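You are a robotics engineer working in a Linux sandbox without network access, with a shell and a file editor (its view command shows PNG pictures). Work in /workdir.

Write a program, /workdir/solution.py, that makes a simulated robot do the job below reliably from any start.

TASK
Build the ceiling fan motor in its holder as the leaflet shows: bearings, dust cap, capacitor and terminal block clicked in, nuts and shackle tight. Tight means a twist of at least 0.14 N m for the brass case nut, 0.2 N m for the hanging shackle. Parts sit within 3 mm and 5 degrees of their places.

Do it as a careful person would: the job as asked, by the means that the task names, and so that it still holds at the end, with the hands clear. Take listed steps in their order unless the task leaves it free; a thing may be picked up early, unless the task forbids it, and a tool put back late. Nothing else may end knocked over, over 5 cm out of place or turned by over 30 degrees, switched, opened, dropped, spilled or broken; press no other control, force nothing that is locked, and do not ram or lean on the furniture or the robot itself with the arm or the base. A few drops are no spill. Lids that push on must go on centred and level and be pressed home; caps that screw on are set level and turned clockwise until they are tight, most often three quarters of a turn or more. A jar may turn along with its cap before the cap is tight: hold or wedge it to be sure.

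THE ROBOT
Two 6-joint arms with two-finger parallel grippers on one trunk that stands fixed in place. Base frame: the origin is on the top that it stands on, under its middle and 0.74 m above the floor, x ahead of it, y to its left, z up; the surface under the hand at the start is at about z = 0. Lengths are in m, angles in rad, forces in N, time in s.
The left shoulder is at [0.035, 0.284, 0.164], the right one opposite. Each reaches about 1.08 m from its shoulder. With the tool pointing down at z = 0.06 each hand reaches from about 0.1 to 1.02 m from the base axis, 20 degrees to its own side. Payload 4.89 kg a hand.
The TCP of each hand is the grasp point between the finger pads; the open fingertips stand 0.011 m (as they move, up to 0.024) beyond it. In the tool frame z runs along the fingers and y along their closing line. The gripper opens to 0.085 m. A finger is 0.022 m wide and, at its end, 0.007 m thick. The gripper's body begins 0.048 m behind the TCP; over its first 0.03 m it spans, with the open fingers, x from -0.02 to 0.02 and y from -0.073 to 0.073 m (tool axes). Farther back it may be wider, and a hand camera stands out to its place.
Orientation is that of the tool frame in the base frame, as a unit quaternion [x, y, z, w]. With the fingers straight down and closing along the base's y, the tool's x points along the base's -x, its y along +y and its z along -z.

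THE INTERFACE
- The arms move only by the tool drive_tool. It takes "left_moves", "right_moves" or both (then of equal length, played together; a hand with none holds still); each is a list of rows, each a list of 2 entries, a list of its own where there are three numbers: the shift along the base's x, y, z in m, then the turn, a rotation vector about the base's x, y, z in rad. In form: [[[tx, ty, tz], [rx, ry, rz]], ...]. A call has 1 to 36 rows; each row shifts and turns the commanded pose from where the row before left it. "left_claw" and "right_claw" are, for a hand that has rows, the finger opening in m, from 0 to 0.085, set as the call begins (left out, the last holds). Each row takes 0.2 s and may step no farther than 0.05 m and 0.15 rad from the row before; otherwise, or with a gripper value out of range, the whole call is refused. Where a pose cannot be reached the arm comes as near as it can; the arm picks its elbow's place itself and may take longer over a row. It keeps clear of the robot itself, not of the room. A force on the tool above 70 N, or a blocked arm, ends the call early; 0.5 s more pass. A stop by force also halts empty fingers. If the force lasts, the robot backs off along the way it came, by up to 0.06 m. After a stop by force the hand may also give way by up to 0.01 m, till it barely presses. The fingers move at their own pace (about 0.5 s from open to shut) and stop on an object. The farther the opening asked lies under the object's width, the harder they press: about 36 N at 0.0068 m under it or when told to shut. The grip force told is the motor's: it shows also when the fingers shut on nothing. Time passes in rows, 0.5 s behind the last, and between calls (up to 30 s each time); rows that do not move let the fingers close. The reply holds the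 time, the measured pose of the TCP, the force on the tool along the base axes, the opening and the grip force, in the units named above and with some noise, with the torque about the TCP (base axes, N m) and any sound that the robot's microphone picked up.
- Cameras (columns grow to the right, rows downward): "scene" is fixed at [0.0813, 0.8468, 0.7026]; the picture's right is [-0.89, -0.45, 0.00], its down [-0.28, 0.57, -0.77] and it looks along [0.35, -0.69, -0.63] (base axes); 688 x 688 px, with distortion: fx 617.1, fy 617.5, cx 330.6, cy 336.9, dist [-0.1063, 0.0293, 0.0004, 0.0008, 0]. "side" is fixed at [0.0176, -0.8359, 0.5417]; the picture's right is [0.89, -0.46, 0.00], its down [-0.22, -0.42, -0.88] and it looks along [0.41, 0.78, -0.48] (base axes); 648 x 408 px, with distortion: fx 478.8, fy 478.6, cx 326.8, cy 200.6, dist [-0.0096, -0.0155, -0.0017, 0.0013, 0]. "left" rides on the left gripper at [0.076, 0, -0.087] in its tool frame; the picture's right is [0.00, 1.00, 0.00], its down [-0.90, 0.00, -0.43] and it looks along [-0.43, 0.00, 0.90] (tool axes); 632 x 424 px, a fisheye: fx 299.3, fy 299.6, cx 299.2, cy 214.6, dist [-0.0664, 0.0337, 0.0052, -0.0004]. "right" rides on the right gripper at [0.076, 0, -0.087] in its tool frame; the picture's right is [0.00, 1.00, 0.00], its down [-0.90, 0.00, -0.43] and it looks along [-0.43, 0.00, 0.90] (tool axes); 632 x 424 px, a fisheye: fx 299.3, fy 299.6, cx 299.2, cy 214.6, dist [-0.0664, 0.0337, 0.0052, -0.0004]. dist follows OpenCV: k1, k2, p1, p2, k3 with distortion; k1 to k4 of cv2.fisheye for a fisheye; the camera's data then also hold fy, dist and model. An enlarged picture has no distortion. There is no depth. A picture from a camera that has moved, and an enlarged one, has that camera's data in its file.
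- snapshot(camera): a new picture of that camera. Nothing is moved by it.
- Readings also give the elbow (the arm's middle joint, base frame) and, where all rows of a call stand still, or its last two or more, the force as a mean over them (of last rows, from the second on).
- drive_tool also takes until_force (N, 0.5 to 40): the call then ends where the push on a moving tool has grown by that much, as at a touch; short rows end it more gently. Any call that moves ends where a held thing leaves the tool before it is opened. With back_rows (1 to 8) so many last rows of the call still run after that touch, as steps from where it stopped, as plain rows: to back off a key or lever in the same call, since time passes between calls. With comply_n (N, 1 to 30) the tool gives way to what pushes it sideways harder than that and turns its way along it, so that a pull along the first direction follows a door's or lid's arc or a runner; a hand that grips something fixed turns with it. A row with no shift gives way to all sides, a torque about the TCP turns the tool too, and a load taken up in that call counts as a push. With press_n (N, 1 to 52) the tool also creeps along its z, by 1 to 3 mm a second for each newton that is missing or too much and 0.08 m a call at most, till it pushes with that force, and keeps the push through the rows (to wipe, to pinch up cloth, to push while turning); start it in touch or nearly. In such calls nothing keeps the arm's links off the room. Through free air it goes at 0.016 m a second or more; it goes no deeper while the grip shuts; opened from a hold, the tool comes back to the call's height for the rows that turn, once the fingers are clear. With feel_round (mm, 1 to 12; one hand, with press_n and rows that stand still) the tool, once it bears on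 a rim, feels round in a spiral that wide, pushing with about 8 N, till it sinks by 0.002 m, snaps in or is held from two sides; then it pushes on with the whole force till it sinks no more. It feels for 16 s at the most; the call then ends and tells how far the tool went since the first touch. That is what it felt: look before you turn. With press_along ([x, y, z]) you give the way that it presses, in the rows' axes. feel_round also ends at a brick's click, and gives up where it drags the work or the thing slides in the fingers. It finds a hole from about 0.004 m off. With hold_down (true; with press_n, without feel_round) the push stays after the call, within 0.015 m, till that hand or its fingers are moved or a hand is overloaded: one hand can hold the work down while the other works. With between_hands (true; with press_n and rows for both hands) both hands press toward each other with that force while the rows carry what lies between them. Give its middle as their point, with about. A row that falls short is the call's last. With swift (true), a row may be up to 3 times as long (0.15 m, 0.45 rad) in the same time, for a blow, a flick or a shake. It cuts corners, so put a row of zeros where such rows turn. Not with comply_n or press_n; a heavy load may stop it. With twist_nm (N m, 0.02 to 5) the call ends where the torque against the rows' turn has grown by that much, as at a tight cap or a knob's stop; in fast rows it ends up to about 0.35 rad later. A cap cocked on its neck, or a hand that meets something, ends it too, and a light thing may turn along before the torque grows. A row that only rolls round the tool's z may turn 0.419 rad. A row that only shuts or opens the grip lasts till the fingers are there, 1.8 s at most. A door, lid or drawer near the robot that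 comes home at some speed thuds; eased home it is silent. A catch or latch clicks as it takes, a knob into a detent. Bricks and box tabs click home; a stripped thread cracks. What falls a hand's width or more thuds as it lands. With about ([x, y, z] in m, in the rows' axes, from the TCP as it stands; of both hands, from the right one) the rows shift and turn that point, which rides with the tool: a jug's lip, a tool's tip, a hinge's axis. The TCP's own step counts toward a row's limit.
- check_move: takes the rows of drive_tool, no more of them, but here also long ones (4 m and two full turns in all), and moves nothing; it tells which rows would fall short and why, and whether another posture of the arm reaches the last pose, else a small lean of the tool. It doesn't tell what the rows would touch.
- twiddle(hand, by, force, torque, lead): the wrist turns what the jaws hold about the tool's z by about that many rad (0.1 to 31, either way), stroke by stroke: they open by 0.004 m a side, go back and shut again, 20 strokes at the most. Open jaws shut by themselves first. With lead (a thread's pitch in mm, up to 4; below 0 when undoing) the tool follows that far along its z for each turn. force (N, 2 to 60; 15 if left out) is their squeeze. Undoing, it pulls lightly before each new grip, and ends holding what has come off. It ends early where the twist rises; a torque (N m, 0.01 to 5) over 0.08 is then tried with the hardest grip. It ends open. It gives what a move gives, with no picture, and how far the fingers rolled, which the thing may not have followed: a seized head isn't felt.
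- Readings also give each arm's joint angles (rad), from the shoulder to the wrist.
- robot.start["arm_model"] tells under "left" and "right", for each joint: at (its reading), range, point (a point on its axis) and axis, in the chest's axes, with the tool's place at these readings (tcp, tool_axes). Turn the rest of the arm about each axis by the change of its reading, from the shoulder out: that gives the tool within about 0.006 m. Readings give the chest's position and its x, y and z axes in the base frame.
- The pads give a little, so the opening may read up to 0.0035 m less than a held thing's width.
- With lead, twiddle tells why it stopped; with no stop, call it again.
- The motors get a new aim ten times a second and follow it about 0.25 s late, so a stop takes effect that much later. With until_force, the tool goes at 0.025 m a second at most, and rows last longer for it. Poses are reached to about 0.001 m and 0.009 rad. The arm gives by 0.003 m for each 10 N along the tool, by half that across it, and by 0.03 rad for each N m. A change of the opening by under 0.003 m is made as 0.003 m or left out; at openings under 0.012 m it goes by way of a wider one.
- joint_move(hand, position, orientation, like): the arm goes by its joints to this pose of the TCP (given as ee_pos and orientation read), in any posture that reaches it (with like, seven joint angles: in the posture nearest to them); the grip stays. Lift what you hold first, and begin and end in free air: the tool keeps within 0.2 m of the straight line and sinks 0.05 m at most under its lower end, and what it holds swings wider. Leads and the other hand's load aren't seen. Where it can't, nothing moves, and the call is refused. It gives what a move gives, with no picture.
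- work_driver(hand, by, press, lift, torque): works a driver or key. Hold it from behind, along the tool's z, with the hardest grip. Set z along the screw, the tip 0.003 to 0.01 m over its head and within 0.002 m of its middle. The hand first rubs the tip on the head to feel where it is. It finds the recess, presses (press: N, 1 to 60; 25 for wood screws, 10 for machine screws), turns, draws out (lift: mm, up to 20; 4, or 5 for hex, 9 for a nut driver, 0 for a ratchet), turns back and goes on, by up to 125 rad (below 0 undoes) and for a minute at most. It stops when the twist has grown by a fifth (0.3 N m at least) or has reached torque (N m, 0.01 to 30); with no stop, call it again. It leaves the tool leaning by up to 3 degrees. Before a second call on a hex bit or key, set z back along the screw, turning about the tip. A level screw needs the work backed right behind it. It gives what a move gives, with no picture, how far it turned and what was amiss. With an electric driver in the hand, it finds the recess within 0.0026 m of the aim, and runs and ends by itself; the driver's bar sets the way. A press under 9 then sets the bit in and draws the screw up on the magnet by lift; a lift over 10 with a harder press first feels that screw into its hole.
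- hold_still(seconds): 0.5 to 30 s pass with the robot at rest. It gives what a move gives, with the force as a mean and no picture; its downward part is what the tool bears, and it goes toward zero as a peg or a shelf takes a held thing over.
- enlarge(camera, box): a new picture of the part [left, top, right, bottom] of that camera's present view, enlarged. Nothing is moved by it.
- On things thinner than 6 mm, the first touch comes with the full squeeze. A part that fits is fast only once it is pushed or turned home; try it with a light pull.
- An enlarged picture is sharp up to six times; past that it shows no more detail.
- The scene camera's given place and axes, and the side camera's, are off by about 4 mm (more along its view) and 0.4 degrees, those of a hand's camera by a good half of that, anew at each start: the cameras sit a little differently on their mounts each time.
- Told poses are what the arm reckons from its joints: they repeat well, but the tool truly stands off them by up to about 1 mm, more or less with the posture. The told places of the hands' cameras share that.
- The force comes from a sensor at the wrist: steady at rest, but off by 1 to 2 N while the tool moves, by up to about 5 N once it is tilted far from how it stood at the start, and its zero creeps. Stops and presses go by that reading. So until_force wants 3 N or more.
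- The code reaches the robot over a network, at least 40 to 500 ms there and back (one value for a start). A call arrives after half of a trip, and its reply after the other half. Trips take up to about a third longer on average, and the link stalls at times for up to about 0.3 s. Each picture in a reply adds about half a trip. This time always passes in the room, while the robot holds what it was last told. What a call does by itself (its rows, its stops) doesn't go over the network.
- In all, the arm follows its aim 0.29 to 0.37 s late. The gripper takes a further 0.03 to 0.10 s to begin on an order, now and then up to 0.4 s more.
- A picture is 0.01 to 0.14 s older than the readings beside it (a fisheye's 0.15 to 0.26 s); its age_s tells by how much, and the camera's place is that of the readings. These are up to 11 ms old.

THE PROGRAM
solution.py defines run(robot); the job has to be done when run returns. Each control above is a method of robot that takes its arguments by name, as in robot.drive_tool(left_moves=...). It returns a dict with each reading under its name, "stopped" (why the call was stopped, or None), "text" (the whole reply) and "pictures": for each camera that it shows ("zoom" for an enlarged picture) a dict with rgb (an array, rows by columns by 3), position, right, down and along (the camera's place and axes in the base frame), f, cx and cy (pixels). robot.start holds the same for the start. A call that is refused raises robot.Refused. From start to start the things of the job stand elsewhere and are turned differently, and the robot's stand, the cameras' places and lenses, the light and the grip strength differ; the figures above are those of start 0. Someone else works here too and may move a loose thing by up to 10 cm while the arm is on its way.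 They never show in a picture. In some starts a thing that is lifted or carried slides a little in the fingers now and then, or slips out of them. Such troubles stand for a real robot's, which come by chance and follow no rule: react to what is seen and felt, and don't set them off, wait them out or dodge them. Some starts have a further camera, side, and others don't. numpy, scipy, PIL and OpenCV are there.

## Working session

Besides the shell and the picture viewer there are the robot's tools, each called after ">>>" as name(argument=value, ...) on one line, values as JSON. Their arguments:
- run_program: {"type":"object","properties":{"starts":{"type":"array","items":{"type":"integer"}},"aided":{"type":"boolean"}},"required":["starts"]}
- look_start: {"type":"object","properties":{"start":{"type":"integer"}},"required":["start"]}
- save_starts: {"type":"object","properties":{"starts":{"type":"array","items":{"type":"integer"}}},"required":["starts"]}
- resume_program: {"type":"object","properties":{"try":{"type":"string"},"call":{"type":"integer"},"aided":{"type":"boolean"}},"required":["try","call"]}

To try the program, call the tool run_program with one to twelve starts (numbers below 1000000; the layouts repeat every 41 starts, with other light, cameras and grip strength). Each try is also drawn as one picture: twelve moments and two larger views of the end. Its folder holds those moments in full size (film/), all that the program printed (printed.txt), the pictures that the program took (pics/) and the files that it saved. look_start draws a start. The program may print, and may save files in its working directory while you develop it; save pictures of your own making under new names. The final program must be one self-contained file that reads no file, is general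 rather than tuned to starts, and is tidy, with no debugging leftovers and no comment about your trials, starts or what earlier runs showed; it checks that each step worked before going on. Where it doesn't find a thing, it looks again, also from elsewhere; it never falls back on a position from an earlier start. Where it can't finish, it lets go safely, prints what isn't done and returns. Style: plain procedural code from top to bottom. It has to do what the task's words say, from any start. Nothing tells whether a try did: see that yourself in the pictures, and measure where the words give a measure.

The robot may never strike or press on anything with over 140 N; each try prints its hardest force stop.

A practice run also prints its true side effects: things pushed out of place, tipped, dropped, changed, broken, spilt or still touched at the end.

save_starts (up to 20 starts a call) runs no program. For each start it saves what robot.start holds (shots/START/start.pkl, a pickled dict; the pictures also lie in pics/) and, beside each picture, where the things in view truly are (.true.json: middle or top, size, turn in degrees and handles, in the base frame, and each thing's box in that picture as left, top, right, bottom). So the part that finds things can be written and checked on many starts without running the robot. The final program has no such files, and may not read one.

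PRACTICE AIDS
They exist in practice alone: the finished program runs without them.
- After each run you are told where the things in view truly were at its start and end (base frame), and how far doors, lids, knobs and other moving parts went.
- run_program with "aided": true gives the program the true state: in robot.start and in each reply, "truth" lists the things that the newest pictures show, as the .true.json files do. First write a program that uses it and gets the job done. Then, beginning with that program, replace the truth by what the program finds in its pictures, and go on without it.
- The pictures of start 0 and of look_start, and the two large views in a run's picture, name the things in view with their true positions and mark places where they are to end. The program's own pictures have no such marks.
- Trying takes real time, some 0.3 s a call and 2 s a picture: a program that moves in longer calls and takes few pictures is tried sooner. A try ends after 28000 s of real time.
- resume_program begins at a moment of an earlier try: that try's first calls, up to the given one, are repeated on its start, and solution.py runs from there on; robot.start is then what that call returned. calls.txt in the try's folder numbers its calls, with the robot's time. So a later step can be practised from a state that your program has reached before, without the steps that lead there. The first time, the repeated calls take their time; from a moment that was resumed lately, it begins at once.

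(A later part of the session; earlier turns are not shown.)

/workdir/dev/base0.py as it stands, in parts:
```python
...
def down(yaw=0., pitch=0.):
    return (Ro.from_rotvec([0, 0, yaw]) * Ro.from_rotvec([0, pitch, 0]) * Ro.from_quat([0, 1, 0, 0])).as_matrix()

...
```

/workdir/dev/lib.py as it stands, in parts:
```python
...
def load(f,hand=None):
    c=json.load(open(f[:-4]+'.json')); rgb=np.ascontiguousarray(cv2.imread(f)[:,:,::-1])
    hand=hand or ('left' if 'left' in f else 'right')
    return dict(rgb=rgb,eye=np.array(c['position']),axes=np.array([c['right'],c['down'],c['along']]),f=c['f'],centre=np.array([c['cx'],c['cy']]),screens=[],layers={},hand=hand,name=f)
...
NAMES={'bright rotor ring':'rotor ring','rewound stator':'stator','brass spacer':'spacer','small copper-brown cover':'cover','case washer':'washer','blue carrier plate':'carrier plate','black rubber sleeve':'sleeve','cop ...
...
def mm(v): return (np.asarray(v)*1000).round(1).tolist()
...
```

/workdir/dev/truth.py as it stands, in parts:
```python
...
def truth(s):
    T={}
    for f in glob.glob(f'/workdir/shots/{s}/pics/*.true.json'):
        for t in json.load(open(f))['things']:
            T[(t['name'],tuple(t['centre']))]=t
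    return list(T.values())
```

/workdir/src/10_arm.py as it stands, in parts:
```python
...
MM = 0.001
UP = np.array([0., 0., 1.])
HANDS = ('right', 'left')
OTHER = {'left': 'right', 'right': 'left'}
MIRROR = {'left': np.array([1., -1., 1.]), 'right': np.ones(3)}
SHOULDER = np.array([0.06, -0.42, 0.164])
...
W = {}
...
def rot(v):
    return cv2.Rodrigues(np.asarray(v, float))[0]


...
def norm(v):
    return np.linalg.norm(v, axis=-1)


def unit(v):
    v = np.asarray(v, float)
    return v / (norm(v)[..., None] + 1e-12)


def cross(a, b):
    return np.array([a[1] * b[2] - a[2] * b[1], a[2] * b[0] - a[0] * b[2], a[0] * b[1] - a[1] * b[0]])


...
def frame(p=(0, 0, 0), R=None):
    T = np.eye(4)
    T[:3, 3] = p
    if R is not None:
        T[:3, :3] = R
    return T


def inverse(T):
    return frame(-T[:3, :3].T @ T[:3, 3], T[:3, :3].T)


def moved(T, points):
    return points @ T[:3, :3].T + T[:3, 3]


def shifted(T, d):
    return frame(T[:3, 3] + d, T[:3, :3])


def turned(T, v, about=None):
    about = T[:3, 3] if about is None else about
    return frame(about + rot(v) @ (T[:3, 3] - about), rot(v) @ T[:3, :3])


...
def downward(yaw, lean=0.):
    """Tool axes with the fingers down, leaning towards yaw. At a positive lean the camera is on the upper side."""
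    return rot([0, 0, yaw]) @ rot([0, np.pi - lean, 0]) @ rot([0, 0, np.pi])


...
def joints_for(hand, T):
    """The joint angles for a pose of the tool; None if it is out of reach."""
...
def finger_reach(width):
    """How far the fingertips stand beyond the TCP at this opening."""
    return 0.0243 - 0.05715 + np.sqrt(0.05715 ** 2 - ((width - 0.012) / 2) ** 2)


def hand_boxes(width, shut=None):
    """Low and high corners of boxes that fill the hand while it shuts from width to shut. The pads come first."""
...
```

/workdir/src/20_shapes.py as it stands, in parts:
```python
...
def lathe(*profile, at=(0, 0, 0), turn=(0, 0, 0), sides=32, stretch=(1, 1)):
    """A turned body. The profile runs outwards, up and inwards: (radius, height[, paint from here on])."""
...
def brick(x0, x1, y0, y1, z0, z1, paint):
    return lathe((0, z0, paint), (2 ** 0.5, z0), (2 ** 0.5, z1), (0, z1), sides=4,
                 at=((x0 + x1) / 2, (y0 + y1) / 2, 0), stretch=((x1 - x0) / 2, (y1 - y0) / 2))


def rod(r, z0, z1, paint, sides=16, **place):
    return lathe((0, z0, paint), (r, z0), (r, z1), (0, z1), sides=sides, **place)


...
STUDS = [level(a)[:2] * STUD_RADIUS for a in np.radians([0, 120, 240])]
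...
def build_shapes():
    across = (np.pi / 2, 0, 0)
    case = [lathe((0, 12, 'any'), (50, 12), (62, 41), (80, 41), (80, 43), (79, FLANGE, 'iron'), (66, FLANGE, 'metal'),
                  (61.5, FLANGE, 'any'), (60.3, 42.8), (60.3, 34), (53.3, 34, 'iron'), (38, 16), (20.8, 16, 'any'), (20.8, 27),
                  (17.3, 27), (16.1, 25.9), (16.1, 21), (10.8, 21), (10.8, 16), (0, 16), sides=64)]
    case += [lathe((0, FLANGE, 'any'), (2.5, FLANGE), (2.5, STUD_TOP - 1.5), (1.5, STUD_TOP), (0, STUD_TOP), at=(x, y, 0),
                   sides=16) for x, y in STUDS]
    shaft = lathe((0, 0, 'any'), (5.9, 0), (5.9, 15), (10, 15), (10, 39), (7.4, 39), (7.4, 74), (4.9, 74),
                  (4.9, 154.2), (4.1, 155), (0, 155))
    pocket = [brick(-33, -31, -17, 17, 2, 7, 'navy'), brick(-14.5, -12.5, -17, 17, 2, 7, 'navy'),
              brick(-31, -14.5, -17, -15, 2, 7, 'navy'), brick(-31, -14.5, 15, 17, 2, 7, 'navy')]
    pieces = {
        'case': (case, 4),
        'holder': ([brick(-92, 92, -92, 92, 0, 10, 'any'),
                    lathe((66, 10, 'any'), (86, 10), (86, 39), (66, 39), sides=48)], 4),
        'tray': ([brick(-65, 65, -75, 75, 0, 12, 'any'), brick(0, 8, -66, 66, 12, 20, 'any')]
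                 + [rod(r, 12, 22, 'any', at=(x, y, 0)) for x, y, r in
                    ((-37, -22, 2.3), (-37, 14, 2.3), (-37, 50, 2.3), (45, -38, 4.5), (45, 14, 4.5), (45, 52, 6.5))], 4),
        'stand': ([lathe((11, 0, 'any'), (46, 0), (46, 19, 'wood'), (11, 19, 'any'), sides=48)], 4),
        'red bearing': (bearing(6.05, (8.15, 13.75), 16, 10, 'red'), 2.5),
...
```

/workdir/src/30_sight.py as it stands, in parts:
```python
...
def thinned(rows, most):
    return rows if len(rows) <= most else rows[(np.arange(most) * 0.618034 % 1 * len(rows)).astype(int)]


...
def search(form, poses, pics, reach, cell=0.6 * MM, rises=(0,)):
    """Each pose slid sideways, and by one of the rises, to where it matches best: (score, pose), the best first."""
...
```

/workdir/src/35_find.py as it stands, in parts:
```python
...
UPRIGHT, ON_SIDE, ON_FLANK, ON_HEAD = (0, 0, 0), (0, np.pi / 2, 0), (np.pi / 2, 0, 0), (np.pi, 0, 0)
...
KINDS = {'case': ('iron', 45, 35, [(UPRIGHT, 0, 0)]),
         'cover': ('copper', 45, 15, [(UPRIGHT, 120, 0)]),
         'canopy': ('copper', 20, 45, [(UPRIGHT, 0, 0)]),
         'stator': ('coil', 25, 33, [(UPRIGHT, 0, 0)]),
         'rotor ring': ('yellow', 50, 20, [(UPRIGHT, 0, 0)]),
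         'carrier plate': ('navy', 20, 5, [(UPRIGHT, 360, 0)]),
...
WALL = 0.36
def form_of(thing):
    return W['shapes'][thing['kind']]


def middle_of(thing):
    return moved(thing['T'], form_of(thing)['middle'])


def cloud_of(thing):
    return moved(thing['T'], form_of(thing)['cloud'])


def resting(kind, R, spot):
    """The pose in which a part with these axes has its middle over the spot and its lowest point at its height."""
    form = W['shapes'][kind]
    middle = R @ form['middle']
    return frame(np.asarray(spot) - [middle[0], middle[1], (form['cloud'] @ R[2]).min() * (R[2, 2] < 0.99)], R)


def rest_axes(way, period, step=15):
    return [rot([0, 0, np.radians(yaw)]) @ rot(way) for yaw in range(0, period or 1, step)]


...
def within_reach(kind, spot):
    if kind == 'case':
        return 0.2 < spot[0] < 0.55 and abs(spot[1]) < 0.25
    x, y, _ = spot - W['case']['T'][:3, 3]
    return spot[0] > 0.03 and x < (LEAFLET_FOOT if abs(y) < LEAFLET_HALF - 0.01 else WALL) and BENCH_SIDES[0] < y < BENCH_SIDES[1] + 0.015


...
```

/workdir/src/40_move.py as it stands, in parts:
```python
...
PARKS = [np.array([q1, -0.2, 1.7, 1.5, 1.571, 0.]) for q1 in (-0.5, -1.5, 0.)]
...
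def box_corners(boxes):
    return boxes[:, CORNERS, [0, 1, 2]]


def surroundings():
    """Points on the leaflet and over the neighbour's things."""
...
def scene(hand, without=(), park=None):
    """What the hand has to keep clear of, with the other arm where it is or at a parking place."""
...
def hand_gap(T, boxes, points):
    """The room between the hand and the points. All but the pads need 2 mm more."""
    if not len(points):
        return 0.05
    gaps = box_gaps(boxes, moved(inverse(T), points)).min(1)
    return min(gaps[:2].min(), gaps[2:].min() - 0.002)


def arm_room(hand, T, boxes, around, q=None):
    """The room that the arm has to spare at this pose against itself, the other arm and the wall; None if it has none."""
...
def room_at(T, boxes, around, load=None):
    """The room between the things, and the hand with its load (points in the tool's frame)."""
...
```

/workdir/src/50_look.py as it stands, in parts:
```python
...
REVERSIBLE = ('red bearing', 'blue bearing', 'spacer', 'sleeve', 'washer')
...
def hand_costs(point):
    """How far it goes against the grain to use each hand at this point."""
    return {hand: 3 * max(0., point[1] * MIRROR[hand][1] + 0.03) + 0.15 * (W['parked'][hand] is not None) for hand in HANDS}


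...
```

View /workdir/dev/leaflet.png

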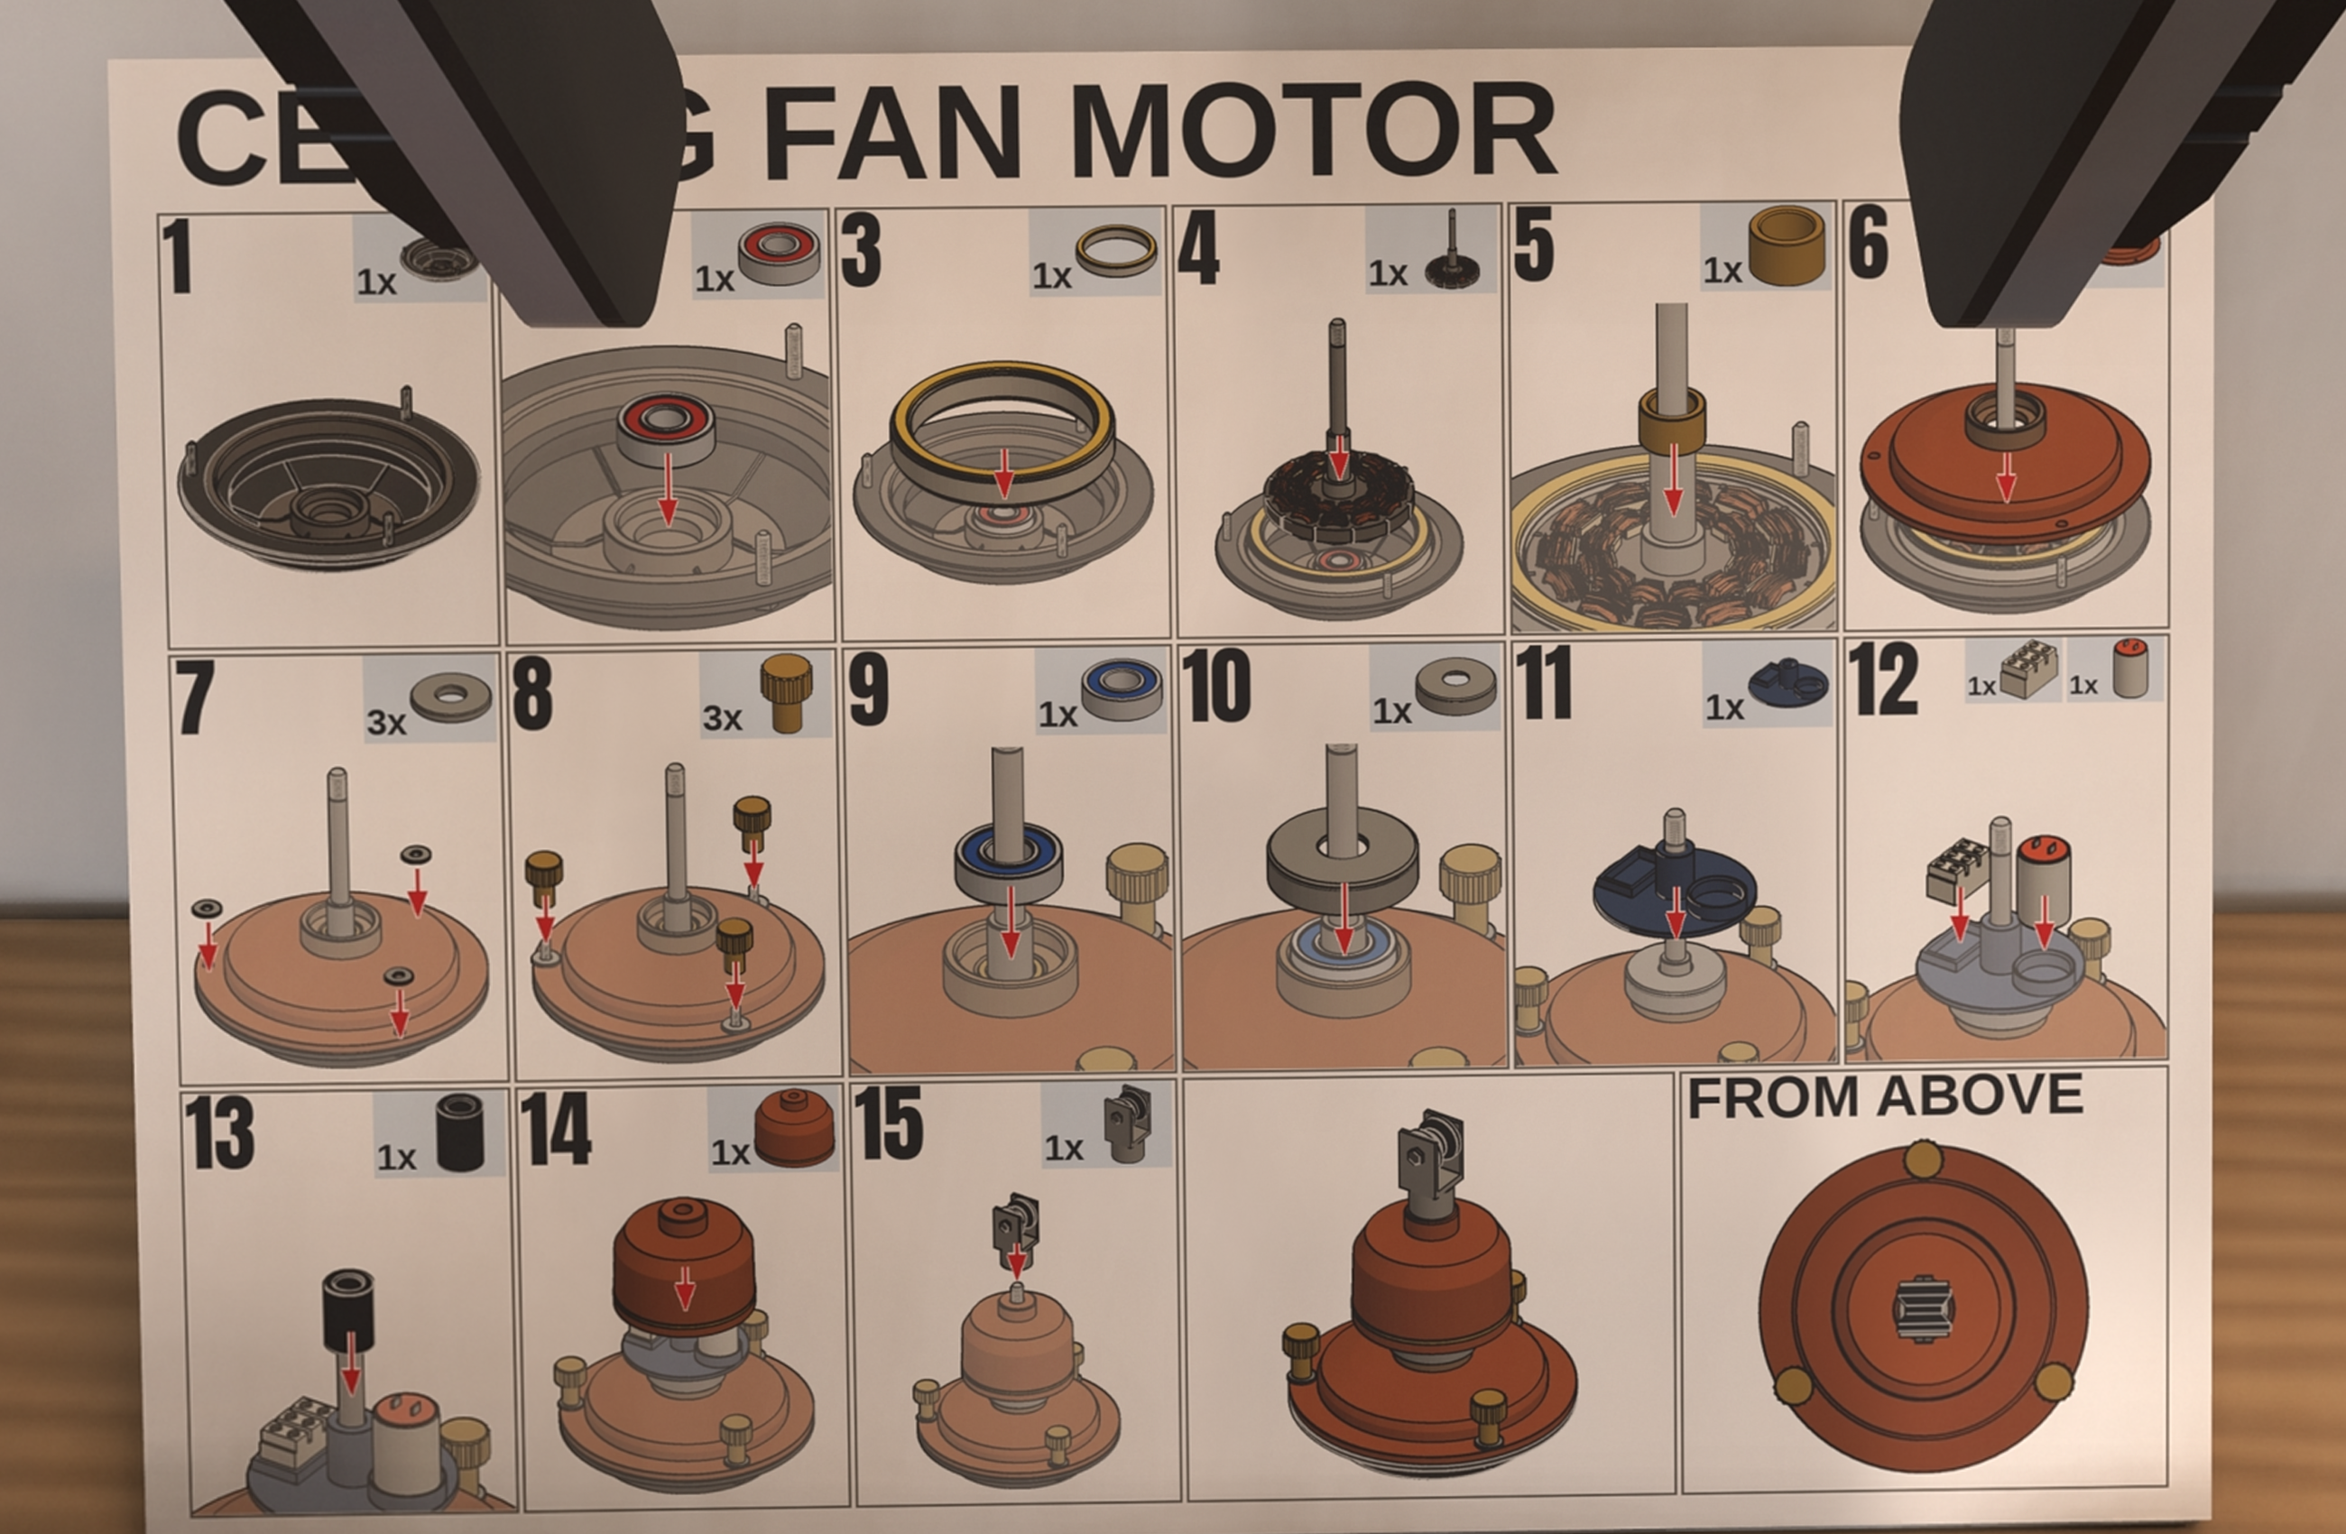

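View /workdir/start0/pics/000_scene.png

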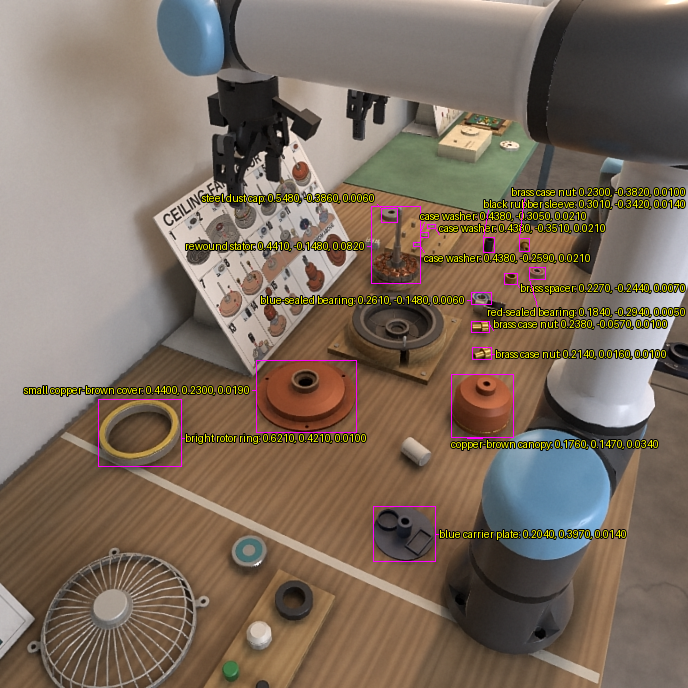

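```bash
cd /workdir && ls start0 start0/pics shots/0 shots/0/pics; cat dev/truth.py; python3 -c "
import json
t=json.load(open('shots/0/pics/000_scene.true.json'))
for x in (t if isinstance(t,list) else t.values()): print(x)
" | cut -c1-330; cat dev/t6.py; ls dev/*.pkl; ls runs
```

```text
shots/0:
pics
start.pkl

shots/0/pics:
000_left.json
000_left.png
000_left.true.json
000_right.json
000_right.png
000_right.true.json
000_scene.json
000_scene.png
000_scene.true.json
000_side.json
000_side.png
000_side.true.json

start0:
pics

start0/pics:
000_left.json
000_left.png
000_right.json
000_right.png
000_scene.json
000_scene.png
000_side.json
000_side.png
import json,glob,pickle
def truth(s):
    T={}
    for f in glob.glob(f'/workdir/shots/{s}/pics/*.true.json'):
        for t in json.load(open(f))['things']:
            T[(t['name'],tuple(t['centre']))]=t
    return list(T.values())
0.0
[{'name': 'bright rotor ring', 'centre': [0.621, 0.421, 0.01], 'size': [0.12, 0.12, 0.02], 'yaw': 5.0, 'tilt': 0, 'foot_top_z': [0.0, 0.02], 'box': [98, 399, 181, 466]}, {'name': 'rewound stator', 'centre': [0.441, -0.148, 0.082], 'size': [0.097, 0.097, 0.155], 'yaw': -69.0, 'tilt': 0, 'foot_top_z': [0.004, 0.16], 'box': [371, 2
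exec(open('/workdir/dev/t4.py').read().split("if __name__")[0])
ims=[]
G=[['case'],['cover'],['canopy'],['stator'],['rotor ring'],['carrier plate'],['blue bearing','red bearing','dust cap']+['washer']*2,['tray'],['stand'],['washer']*3,['capacitor','shackle','terminal block','sleeve','spacer']+['nut']*3]
for s in map(int,sys.argv[1:]):
    pics=survey_pics(s); W.pop('case',None); tr=truth(s); things=[]; out=[]; t0=time.time()
    for g in G:
        f=find(g,pics,things); things+=f
        if g==['tray']: things=[t for t in things if t['kind']!='washer']
        if g==['case']: W['case']=f[0]; things.append(dict(kind='holder',T=f[0]['T']))
    for k in KINDS:
        f=[t for t in things if t['kind']==k]
        ts=[np.array(t['centre']) for t in tr if NAMES.get(t['name'])==k]
        e=[min(norm((middle_of(a)-t)[:2]) for t in ts) for a in f] if ts else []
        out.append(k[:4]+' '+'/'.join(f"{a['score']*100:.0f}" for a in f)+('' if max(e,default=0)<.006 else f' !{max(e)*1000:.0f}'))
        if k in('shackle','terminal block','tray','stand') and f:
            c=middle_of(f[0]); p=min([p for p in pics if in_view(p,c[None],20)[0]] or pics,key=lambda p:norm((p['eye']-c)[:2])); ims.append(label(overlay(SH[k],f[0]['T'],p,120),str(s)))
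    print(s,f'{time.time()-t0:.0f}s',' '.join(out),flush=True)
    pickle.dump(things,open(f'/workdir/dev/found{s}.pkl','wb'))
sheet(ims,11)
dev/chk.pkl
dev/found0.pkl
dev/found1.pkl
dev/found10.pkl
dev/found11.pkl
dev/found12.pkl
dev/found2.pkl
dev/found3.pkl
dev/found4.pkl
dev/found5.pkl
dev/found6.pkl
dev/found7.pkl
dev/found8.pkl
dev/found9.pkl
002_start0
003_start0
004_start0
005_start0
006_start0
007_start0
008_start1
008_start10
008_start11
008_start12
008_start2
008_start3
008_start4
008_start5
008_start6
008_start7
008_start8
008_start9
009_start0
009_start6
010_start6
011_start0
011_start7
012_start0
```

```bash
cd /workdir && python3 - <<'E'
import re
s=open('src/20_shapes.py').read()
a=s.index("    shaft = lathe("); b=s.index("    pieces = {")
s=s[:a]+'''    upper_shaft = [(4.9, 154.2), (4.1, 155), (0, 155)]
    pocket = [brick(-34.1, -32.1, -17.3, 17.3, 3, 7.8, 'navy'), brick(-15.9, -13.9, -17.3, 17.3, 3, 7.8, 'navy'),
              brick(-32.1, -15.9, -17.3, -15.3, 3, 7.8, 'navy'), brick(-32.1, -15.9, 15.3, 17.3, 3, 7.8, 'navy')]
'''+s[b:]
def rep(kind,new):
    global s
    a=s.index(f"        '{kind}': ("); m=re.search(r"\n        '[a-z ]+': \(|\}\n    return \{kind",s[a:]); s=s[:a]+new+s[a+m.start():]
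rep('rotor ring',"""        'rotor ring': ([lathe((51, 0, 'any'), (57.3, 0), (57.3, 2.9), (59.9, 2.9), (59.9, 16.9), (57.3, 16.9, 'yellow'),
                              (57.3, 20), (51, 20, 'any'), (51, 16.9), (48.8, 16.9), (48.8, 2.9), (51, 2.9), sides=64)], 4),""")
rep('stator',"""        'stator': ([lathe((0, 0, 'any'), (5.9, 0), (5.9, 10), (10.5, 10), (10.5, 37.8), (7.4, 37.8), (7.4, 71.9), (4.9, 71.9),
                          *upper_shaft),
                    lathe((10.5, 14.7, 'any'), (48.5, 14.7), (48.5, 26.8), (44, 26.8, 'coil'), (38, 31), (26, 31),
                          (19, 26.8, 'any'), (10.5, 26.8), sides=48)], 3),
        'shaft': ([lathe((0, 100, 'any'), (4.9, 100), *upper_shaft)], 2),""")
rep('cover',"""        'cover': ([lathe((61, 0, 'any'), (63.5, 0), (63.5, 2, 'copper'), (80, 2), (80, 4.5), (63.9, 4.5), (63.9, 13),
                         (61.6, 16.5), (42, 22.5), (22, 25, 'any'), (22, 36.3), (21.4, 37), (18.7, 37), (17.7, 35.8),
                         (17.7, 30), (12, 30), (12, 23), sides=64)]
                  + [rod(3.2, 4.5, 4.55, 'any', at=(x, y, 0)) for x, y in STUDS], 4),""")
rep('dust cap',"""        'dust cap': ([lathe((22.3, 0, 'any'), (25, 0), (25, 11), (23.9, 12, 'steel'), (8.25, 12, 'any'), (8.25, 10),
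                            (22.3, 10))], 3),""")
rep('carrier plate',"""        'carrier plate': ([lathe((5.2, 0, 'navy'), (40, 0), (40, 3), (9.4, 3), (9.4, 27.8), (5.2, 27.8, 'any'), sides=48),
                           lathe((12.7, 3, 'navy'), (14.7, 3), (14.7, 10), (12.7, 10), at=(25, 0, 0))] + pocket, 3),""")
rep('terminal block',"""        'terminal block': ([brick(-7.7, 7.7, -15, 15, 0, 11.5, 'white')]
                           + [brick(-7.7, 7.7, y - 3.6, y + 3.6, 11.5, 17, 'white') for y in (-10.2, 0, 10.2)]
                           + [rod(2.3, 17, 17.1, 'any', 8, at=(x, y, 0)) for x in (-4, 4) for y in (-10, 0, 10)], 2),""")
rep('shackle',"""        'shackle': ([lathe((0, 14, 'any'), (5, 14), (5, 0, 'metal'), (12.5, 0), (12.5, 17), (0, 17)),
                     brick(-12, 12, -13.2, 13.2, 17, 21, 'metal'), brick(-12, 12, -13.2, -11.2, 21, 53.5, 'metal'),
                     brick(-12, 12, 11.2, 13.2, 21, 53.5, 'metal'),
                     rod(4.2, -16.2, 16.2, 'any', 8, at=(0, 0, 41.6), turn=across),
                     lathe((0, -11, 'black'), (13.3, -11), (13.3, -7), (9, -2), (9, 2), (13.3, 7), (13.3, 11), (0, 11),
                           at=(0, 0, 41.6), turn=across, sides=24)], 2.5)""")
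open('src/20_shapes.py','w').write(s)
E
cat > dev/q.py <<'E'
exec(open('/workdir/dev/lib.py').read())
for s in range(20):
    print(s,[(t['centre'],t['size'],t['tilt'],t['foot_top_z']) for t in truth(s) if 'stator' in t['name']], [(NAMES[t['name']],t['tilt'],t['foot_top_z']) for t in truth(s) if 'stator' not in t['name'] and 'washer' not in t['name'] and (t['foot_top_z'][0]>0.001 or t['tilt'] not in (0,90))])
E
python3 dev/q.py; sed -n 1,30p dev/t4.py; cat runs/011_start0/log.txt | cut -c1-200
```

```text
0 [([0.441, -0.148, 0.082], [0.097, 0.097, 0.155], 0, [0.004, 0.16])] []
1 [([0.46, -0.209, 0.082], [0.097, 0.097, 0.155], 0, [0.004, 0.16])] []
2 [([0.395, -0.197, 0.082], [0.097, 0.097, 0.155], 0, [0.004, 0.16])] []
3 [([0.436, -0.203, 0.082], [0.097, 0.097, 0.155], 0, [0.004, 0.16])] [('nut', 90, [0.012, 0.032])]
4 [([0.407, -0.244, 0.082], [0.097, 0.097, 0.155], 0, [0.004, 0.16])] []
5 [([0.167, -0.17, 0.078], [0.097, 0.097, 0.155], 0, [0.0, 0.155])] [('spacer', 0, [0.012, 0.026])]
6 [([0.402, -0.279, 0.082], [0.097, 0.097, 0.155], 0, [0.004, 0.16])] []
7 [([0.16, -0.062, 0.078], [0.097, 0.097, 0.155], 0, [0.0, 0.155])] [('spacer', 35, [-0.002, 0.025]), ('nut', 90, [0.012, 0.032]), ('nut', 180, [0.0, 0.028])]
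8 [([0.44, -0.299, 0.082], [0.097, 0.097, 0.155], 0, [0.004, 0.16])] [('sleeve', 0, [0.012, 0.039]), ('nut', 109, [0.0, 0.028])]
9 [([0.408, -0.129, 0.082], [0.097, 0.097, 0.155], 0, [0.004, 0.16])] []
10 [([0.383, -0.182, 0.082], [0.097, 0.097, 0.155], 0, [0.004, 0.16])] [('nut', 90, [0.012, 0.032])]
11 [([0.447, -0.206, 0.082], [0.097, 0.097, 0.155], 0, [0.004, 0.16])] []
12 [([0.463, -0.197, 0.082], [0.097, 0.097, 0.155], 0, [0.004, 0.16])] [('nut', 90, [0.012, 0.032])]
13 [([0.466, -0.194, 0.082], [0.097, 0.097, 0.155], 0, [0.004, 0.16])] [('spacer', 34, [-0.002, 0.026])]
14 [([0.454, -0.186, 0.082], [0.097, 0.097, 0.155], 0, [0.004, 0.16])] []
15 [([0.461, -0.311, 0.082], [0.097, 0.097, 0.155], 0, [0.004, 0.16])] [('nut', 90, [0.01, 0.03])]
16 [([0.418, -0.186, 0.082], [0.097, 0.097, 0.155], 0, [0.004, 0.16])] []
17 [([0.187, -0.143, 0.078], [0.097, 0.097, 0.155], 0, [0.0, 0.155])] []
18 [([0.649, -0.345, 0.078], [0.097, 0.097, 0.155], 0, [0.0, 0.155])] [('spacer', 0, [0.012, 0.026]), ('sleeve', 0, [0.012, 0.039])]
19 [([0.428, -0.203, 0.082], [0.097, 0.097, 0.155], 0, [0.004, 0.16])] [('spacer', 0, [0.012, 0.026])]
exec(open('/workdir/dev/lib.py').read())
def survey_pics(s):
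    pics=[load(f) for f in sorted(glob.glob(survey_dir(s)+'/s_*.png'))]
    for h in HANDS:
        t=np.vstack([tones(p['rgb'][::4,::4]).reshape(-1,3) for p in pics if p['hand']==h]); W['bench'][h]=np.median(t[(t[:,1]>.1)&(t[:,2]>.1)],0)
    return pics
if __name__=='__main__':
  for s in range(13):
    pics=survey_pics(s); W.pop('case',None); tr=truth(s)
    masks=[open_view(p,[]) for p in pics]
    sp=likely_spots('case',pics,masks); W['case']=dict(kind='case',T=frame(sp[0]*[1,1,0]))
    things=[W['case']]+[dict(kind=NAMES[t['name']],T=frame(np.array(t['centre'])*[1,1,0])) for t in tr if NAMES.get(t['name']) in('cover','canopy','stator','rotor ring','carrier plate')]
    m1=[open_view(p,things[:1]) for p in pics]; m2=[open_view(p,things) for p in pics]
    out=[]
    for k in KINDS:
        ts=[np.array(t['centre']) for t in tr if NAMES.get(t['name'])==k]
        if not ts: continue
        sp=likely_spots(k,pics,m1 if SH[k]['size']>.04 else m2)
        d=np.array([[norm((a-t)[:2]) for a in sp] for t in ts])
        out.append(k[:6]+':'+','.join(f'{r.argmin()}/{r.min()*1000:.0f}' for r in d))
    print(s,W['case']['T'][:2,3].round(3),' '.join(out))
[31 90s] == checkpoint cal real 60s cpu 3s
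[31 90s] case [365.7, 30.4, -0.0] -0.0 [1.0, 0.1, -0.6] {'right': [0.2, 1.1, 0.5], 'left': [-1.0, 0.9, -1.3]}
[50 138s] == checkpoint survey real 114s cpu 28s
[54 170s] insp 23 dust cap 0.93 -> True dust cap 0.85 [548.1, -385.1, 5.1] moved [0.3, -0.1, -0.4] tilt 1.5 low -1.5
[58 176s] insp 25 nut 0.77 -> True nut 0.81 [230.7, -380.8, 10.3] moved [0.7, 0.3, 0.5] tilt 90.1 low 0.4
[62 182s] insp 27 sleeve 0.88 -> True sleeve 0.79 [301.1, -341.0, 13.8] moved [0.0, -0.1, 0.4] tilt 0.7 low 0.2
[66 188s] insp 29 red bearing 0.81 -> True red bearing 0.9 [185.2, -293.1, 5.3] moved [0.7, 0.4, 0.3] tilt 0.2 low 0.3
[70 200s] insp 31 washer 0.95 -> False washer 0.95 [437.8, -265.0, 1.2] moved [0.0, 0.0, 0.0] tilt 0.4 low 0.1
[74 208s] insp 33 washer 0.95 -> False washer 0.95 [437.8, -265.0, 1.2] moved [0.0, 0.0, 0.0] tilt 0.4 low 0.1
[78 215s] insp 35 washer 0.95 -> True washer 0.88 [437.9, -258.7, 21.2] moved [-0.2, 0.3, 0.4] tilt 0.9 low 20.0
[82 223s] insp 37 spacer 0.58 -> True spacer 0.88 [227.1, -243.5, 7.3] moved [-0.6, -0.6, 0.4] tilt 0.2 low 0.3
[87 238s] insp 39 terminal block 0.75 -> True terminal block 0.69 [531.1, -237.3, 8.4] moved [-0.5, 0.6, -0.0] tilt 0.9 low -0.4
[91 245s] insp 41 stator 0.52 -> True stator 0.55 [441.9, -148.0, 79.3] moved [0.3, -0.2, 1.3] tilt 0.1 low 1.8
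[95 252s] insp 43 blue bearing 0.92 -> True blue bearing 0.93 [261.4, -147.9, 5.6] moved [-0.4, -0.5, 0.2] tilt 0.2 low 0.0
[99 258s] insp 45 shackle 0.71 -> True shackle 0.64 [237.5, -115.0, 12.3] moved [0.1, -0.5, -0.8] tilt 91.0 low -1.3
[103 265s] insp 47 nut 0.75 -> True nut 0.73 [238.6, -56.6, 10.5] moved [-0.2, -0.4, 0.8] tilt 90.3 low 0.5
[107 271s] insp 49 nut 0.56 -> True nut 0.73 [214.5, 15.9, 9.9] moved [0.3, 0.7, 0.1] tilt 91.4 low -0.3
[112 288s] insp 51 canopy 0.81 -> True canopy 0.73 [177.1, 147.0, 34.9] moved [0.1, -0.3, -0.5] tilt 0.4 low 0.6
[116 296s] insp 53 cover 0.85 -> True cover 0.77 [440.5, 231.1, 19.2] moved [0.2, -0.1, 1.1] tilt 0.1 low 1.5
[120 303s] insp 55 capacitor 0.84 -> True capacitor 0.85 [235.6, 272.5, 12.8] moved [0.4, 0.1, -0.1] tilt 90.2 low 0.2
[120 303s] insp 57 carrier plate 0.79 -> no view of the carrier plate carrier plate 0.79 [203.8, 398.0, 13.9] moved [0.0, 0.0, 0.0] tilt 0.5 low 0.0
[124 312s] insp 57 rotor ring 0.89 -> True rotor ring 0.82 [621.1, 422.4, 9.1] moved [-0.3, 0.0, -0.2] tilt 1.1 low -2.0
[124 312s] == checkpoint inspected real 236s cpu 39s
```

```bash
cd /workdir && cat > src/60_grip.py <<'E'


# ---------------------------------------------------------------- choosing a grip

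# Of each part, in mm: half its width at the grip, the stretch of its height that the pads may touch and how low they
# may reach as it is fitted. Then in degrees the least, the best and the greatest lean of the hand for fitting it.
GRIPS = {'red bearing': (16, 0, 10, 5.5, (-30, 10, 50)),
         'rotor ring': (6.2, 3, 17, 9, (-30, 0, 30)),
         'stator': (4.9, 116, 148, 100, (-50, 0, 50)),
         'spacer': (10.7, 0, 14, 3, (-60, 40, 60)),
         'cover': (22, 25, 36.5, 26.5, (30, 40, 60)),
         'washer': (8, 0, 2, -2.5, (-20, 0, 30)),
         'nut': (9.9, 16, 28, 14, (0, 0, 0)),
         'blue bearing': (17.5, 0, 11, 5.5, (20, 40, 60)),
         'dust cap': (25, 0, 11, 1.5, (20, 40, 60)),
         'carrier plate': (9.4, 11, 27.8, 11.5, (0, 30, 60)),
         'terminal block': (15, 0, 11.5, 6, (-40, 0, 40)),
         'capacitor': (12.6, 18, 38, 18, (-50, 0, 50)),
         'sleeve': (9.4, 8, 27, 8, (0, 30, 60)),
         'canopy': (14.8, 56, 68, 57.5, (0, 30, 50)),
         'shackle': (16.2, 32, 53, 28, (0, 0, 0))}
FINGER_ROOM = 0.004
STEEPEST = np.radians(62)


def stations(kind, T):
    """Where the part can be gripped: a frame whose y is the closing line, the width, and the length along z to touch."""
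    half, low, high = np.array(GRIPS[kind][:3]) * MM
    middle, found = (low + high) / 2 * UP, []
    for yaw in range(0, 360, 90 if kind in ('terminal block', 'shackle') else 15):
        R = rot(np.radians(yaw) * UP)
        width = {'terminal block': 0.0154, 'shackle': 0.0266}.get(kind, 2 * half) if yaw % 180 else 2 * half
        for out in (0.0537, -0.0537) if kind == 'rotor ring' else (0,):
            found.append((frame(middle + out * R[:, 1], R), width, high - low))
    if abs(T[2, 2]) < 0.5 and kind in ('nut', 'spacer', 'sleeve', 'capacitor', 'shackle'):
        length, up = W['shapes'][kind]['height'], unit(T[2, :3] * [1, 1, 0])
        found += [(frame(length / 2 * UP, np.c_[cross(way, up), way, up]), length, 0.01) for way in (UP, -UP)]
    return found


def seat_pads(S, width, length, lean, floors):
    """The tool's pose on the part that gives the pads the longest touch at a station, and that length.

    floors: planes (normal, height) in the part's frame that the pads stay above."""
    R, tip = S[:3, :3] @ downward(0, lean), finger_reach(width)
    x, z = (grid.ravel() * MM for grid in np.meshgrid(np.arange(-12, 12.1), np.arange(-15, 40, 0.5)))
    corners = box_corners(hand_boxes(width + 2 * FINGER_ROOM, width)[:2]).reshape(-1, 3)
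    along = np.linspace(-0.5, 0.5, 25) * length
    touch = length * np.mean((abs(x[:, None] + along * np.sin(lean)) < 0.0095)
                             & (abs(z[:, None] - along * np.cos(lean) - tip + 0.01875) < 0.01725), 1)
    for normal, height in floors:
        n = normal @ R
        touch *= (corners @ n).min() - x * n[0] - z * n[2] + normal @ S[:3, 3] > height - 1e-5
    i = np.argmax(touch - 0.2 * abs(x) + 0.1 * z * (touch > 0))
    return frame(S[:3, 3] - R @ (x[i], 0, z[i]), R), touch[i]


def grips_on(thing, fitting):
    """All grips on the part as it lies, each with a cost. With fitting, only those with which it can be fitted."""
    kind, form, grips = thing['kind'], form_of(thing), []
    floor, (least, best, most) = GRIPS[kind][3] * MM, GRIPS[kind][4]
    ground = cloud_of(thing)[:, 2].min() + (-0.0025 if kind == 'washer' and thing['T'][2, 3] > 0.015 else
                                            0.0003 if kind == 'washer' else 0.0015)
    flipped = turned(thing['T'], thing['T'][:3, 0] * np.pi, middle_of(thing))
    for T in (thing['T'], flipped) if kind in REVERSIBLE else (thing['T'],):
        seats = {}
        for S, width, length in stations(kind, T):
            slope = abs(T[2, :3] @ S[:3, 1])
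            for lean in range(least, most + 1, 10) if fitting else range(-170, 181, 10):
                steep = np.arccos(-T[2, :3] @ S[:3, :3] @ downward(0, np.radians(lean))[:, 2])
                if steep > STEEPEST or slope > 0.6 or (S[2, 2] < 0.9 and fitting):
                    continue
                for rise in (0, 0.005):
                    floors = [(T[2, :3], ground + rise - T[2, 3]), (UP, floor) if fitting else (UP, 0.0015 - (abs(lean) > 62))]
                    key = (lean, rise, width, *np.round(T[2, :3] @ S[:3, :3], 2))
                    if key not in seats:
                        G, touch = seat_pads(S, width, length, np.radians(lean), floors)
                        seats[key] = inverse(S) @ G, touch
                    G, touch = seats[key]
                    if touch > min(0.002, 0.4 * length):
                        cost = 0.3 * steep ** 2 + 2 * slope + 20 * rise + 0.004 / (touch + 0.002) + 0.01 * abs(lean - best) * fitting
                        grips.append(dict(cost=cost, T=T, S=S, G=S @ G, width=width, lean=lean))
    return grips


def boxes_for(grip):
    return hand_boxes(grip['width'] + 2 * FINGER_ROOM, grip['width'])


def hover_height(thing, T, width):
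    """How far the hand has to rise from its grip for the fingertips to be well above the part."""
    tips = moved(T, box_corners(hand_boxes(width)[:2]))[..., 2].min()
    return max(cloud_of(thing)[:, 2].max() - tips + 0.012, 0.03)


def crowding(room):
    """The cost of having so little room."""
    return np.inf if room < 0.0007 else 0.0015 / room


def pose_cost(hand, T, boxes, around, rise):
    """The cost of coming straight down to this pose from rise above it."""
    if any(arm_room(hand, shifted(T, z * UP), boxes, around) is None for z in (0, rise)):
        return np.inf
    return crowding(min(room_at(shifted(T, z * UP), boxes, around) for z in (0, 0.012, 0.03)))


def cheapest(options, extra_cost):
    """Of (cost, ...) options the cheapest once the extra cost is added: (cost, option, what came with the extra cost)."""
    best = (np.inf, None, None)
    for option in sorted(options, key=lambda option: option[0]):
        if option[0] + 0.15 > best[0]:
            break
        cost, result = extra_cost(*option[1:])
        if option[0] + cost < best[0]:
            best = (option[0] + cost, option[1:], result)
    return best


def best_goal(hand, grip, goals, around):
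    """Of the (cost, pose) goals for the part the one that suits this grip best: (cost, pose)."""
    boxes, options = boxes_for(grip), []
    for cost, goal in goals:
        q = joints_for(hand, goal @ grip['G'])
        if q is not None and (goal @ grip['G'])[2, 2] < -np.cos(STEEPEST):
            options.append((cost + 0.1 * abs(q[5]) + 0.1 * abs(q[4] - np.pi / 2), goal))
    cost, _, goal = cheapest(options, lambda goal: (pose_cost(hand, goal @ grip['G'], boxes, around, 0.09), goal))
    return cost, goal


def plan_grip(thing, goals_for, fitting):
    """The best hand and grip to take the part from where it lies to one of its goals; None if there is none."""
    arounds = {(hand, park): scene(hand, [thing], park) for hand in HANDS for park in range(len(PARKS))}
    own, costs, rooms, ends = thinned(form_of(thing)['cloud'], 900), hand_costs(middle_of(thing)), {}, {}

    def extra_cost(hand, park, grip):
        T, boxes, around = grip['T'] @ grip['G'], boxes_for(grip), arounds[hand, park]
        if id(grip) not in rooms:
            nearly_shut = hand_boxes(grip['width'] + 2 * FINGER_ROOM, grip['width'] + 0.003)
            rooms[id(grip)] = min(room_at(T, boxes, around), 10 * hand_gap(grip['G'], nearly_shut, own))
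        cost = crowding(rooms[id(grip)])
        if cost < np.inf:
            cost = max(cost, pose_cost(hand, T, boxes, around, hover_height(thing, T, grip['width'])))
        if cost == np.inf:
            return cost, None
        goals = goals_for(hand, grip)
        key = (hand, park, grip['lean'], grip['width'], id(grip) * (len(goals) < 12))
        if ends.get(key, 0) < np.inf:
            ends[key], goal = best_goal(hand, grip, goals, around)
            return cost + ends[key], goal
        return np.inf, None

    options = [(grip['cost'] + costs[hand] + 0.3 * (W['parked'][OTHER[hand]] != park), hand, park, grip)
               for grip in grips_on(thing, fitting) for hand, park in arounds]
    cost, option, goal = cheapest(options, extra_cost)
    return option and dict(option[2], hand=option[0], park=option[1], goal=goal, cost=cost)


def free_spots(thing):
    """For each hand the places on the bench with the most room for setting the part down."""
    points = scene('right', [thing])['points']
    tree, spots = cKDTree(points[:, :2]), {}
    grid = np.array([(x, y, 0) for x in np.arange(0.2, 0.63, 0.015) for y in np.arange(-0.5, 0.45, 0.015)])
    grid = grid[[within_reach('part', spot + (0.06, 0, 0)) and within_reach('part', spot - (0, 0.05, 0)) for spot in grid]]
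    room = tree.query(grid[:, :2])[0] - form_of(thing)['size']
    for hand in HANDS:
        reach = norm((grid * MIRROR[hand] - SHOULDER)[:, :2])
        cost = (0.015 / np.clip(room, 1e-4, 0.06) + 5 * np.maximum(0, abs(reach - 0.48) - 0.12) + 0.5 * norm(grid - middle_of(thing))
                + 3 * np.maximum(0, (grid * MIRROR[hand])[:, 1] - 0.1))
        spots[hand] = []
        for i in np.argsort(cost):
            if len(spots[hand]) < 3 and room[i] > 0.012 and all(norm(grid[i] - spot) > 0.06 for _, spot in spots[hand]):
                spots[hand].append((cost[i], grid[i]))
    return spots


def plan_move(thing):
    """A plan to set the part down at a free place: upright if that can be done, else on its side."""
    spots = free_spots(thing)

    def goals_for(hand, grip):
        ways = [(4 * (grip['S'][2, 2] < 0.9), UPRIGHT)]
        if len(KINDS[thing['kind']][3]) > 1:
            ways += [(4, np.array(ON_SIDE) * sign) for sign in (1, -1)]
        return [(cost + extra, resting(thing['kind'], R @ grip['S'][:3, :3].T, spot)) for extra, way in ways
                if (rot(way) @ downward(0, np.radians(grip['lean'])))[2, 2] < -np.cos(STEEPEST)
                for cost, spot in spots[hand] for R in rest_axes(way, 360, 30)]

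    return plan_grip(thing, goals_for, False)
E
cat > dev/t13.py <<'E'
exec(open('/workdir/dev/lib.py').read())
Z={'red bearing':21,'rotor ring':31.3,'stator':21,'spacer':58.8,'cover':42,'washer':50,'nut':52,'blue bearing':72.8,'dust cap':74,'carrier plate':92.9,'terminal block':95.9,'capacitor':95.9,'sleeve':120.7,'canopy':93.7,'shackle':162}
PARTS = ['red bearing', 'rotor ring', 'stator', 'spacer', 'cover'] + ['washer'] * 3 + ['nut'] * 3 + ['blue bearing', 'dust cap', 'carrier plate', 'terminal block', 'capacitor', 'sleeve', 'canopy', 'shackle']
for s in map(int,sys.argv[1:]):
    th=pickle.load(open(f'/workdir/dev/found{s}.pkl','rb'))
    for t in th:
        if t['kind'] in GRIPS: t['loose']=True
        if t['kind'] in ('stator',): t['T'][2,3]=.0045
    W.update(things=th,case=th[0],held={},parked={'left':0,'right':0}); W['surroundings']=surroundings(); W['wall']=th[0]['T'][0,3]+WALL
    W['reading']={h+'_joint angles':np.insert(PARKS[0],2,0) for h in HANDS}
    C=th[0]['T']; out=[]; t0=time.time(); n=0
    for k in PARTS:
        c=[t for t in th if t['kind']==k and t.get('loose')]
        if not c: out.append(k[:5]+' MISSING'); continue
        t=c[0]; G=shifted(C,Z[k]*MM*UP); yaws=range(0,360,15)
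        if k in('washer','nut'): G=G@frame(np.r_[STUDS[n%3],0]*MM); n+=1
        if k=='cover': yaws=(0,120,240)
        if k in('terminal block','capacitor'):
            P=[u for u in th if u['kind']=='carrier plate'][0]['T']; G=P@frame((-.024 if k[0]=='t' else .025,0,.003)); yaws=(0,180) if k[0]=='t' else yaws
        goals=[(0,G@frame(R=rot(np.radians(y)*UP))) for y in yaws]
        o=k[:5]; t1=time.time()
        for i in range(4):
            p=plan_grip(t,lambda h,g:goals,True)
            if p: o+=f" {p['hand'][0]}{p['park']} {p['lean']} c{p['cost']:.1f}"; break
            p=plan_move(t)
            if not p: o+=' STUCK'+str(mm(middle_of(t))); break
            o+=f" mv({p['hand'][0]}{p['park']} {p['lean']} c{p['cost']:.1f})"; t['T']=p['goal']
        t['T']=p['goal'] if p else G; t['loose']=False
        out.append(o+(f' {time.time()-t1:.0f}s' if time.time()-t1>3 else ''))
    print(s,f'{time.time()-t0:.0f}s',' | '.join(out),flush=True)
E
python3 dev/t13.py 0 1
```

```text
0 501s red b mv(r0 -20 c1.5) mv(r0 0 c1.3) mv(r0 0 c1.3) mv(r0 0 c1.3) 85s | rotor mv(l0 0 c1.1) mv(l0 0 c1.1) mv(l0 0 c1.1) mv(l0 0 c1.1) 128s | stato r0 0 c0.6 | space r0 50 c1.6 58s | cover l0 40 c1.0 | washe STUCK[435.7, -304.7, 1.2] | washe STUCK[435.7, -304.7, 1.2] | washe STUCK[435.7, -353.1, 1.2] | nut mv(r0 60 c1.7) r0 0 c0.8 13s | nut mv(r0 -30 c1.5) r0 0 c0.9 10s | nut mv(r0 60 c1.4) r0 0 c0.8 10s | blue  r0 50 c3.2 25s | dust  r0 40 c1.6 73s | carri l0 50 c1.4 26s | termi mv(r0 0 c1.3) r0 20 c2.2 10s | capac l0 -40 c1.6 | sleev r0 40 c1.3 49s | canop l0 30 c1.0 6s | shack mv(r0 60 c1.0) r0 0 c0.5
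Still running in the background as job /tmp/bash_jobs.1000/f8c5bd2a5da8 (pid 2776).
```

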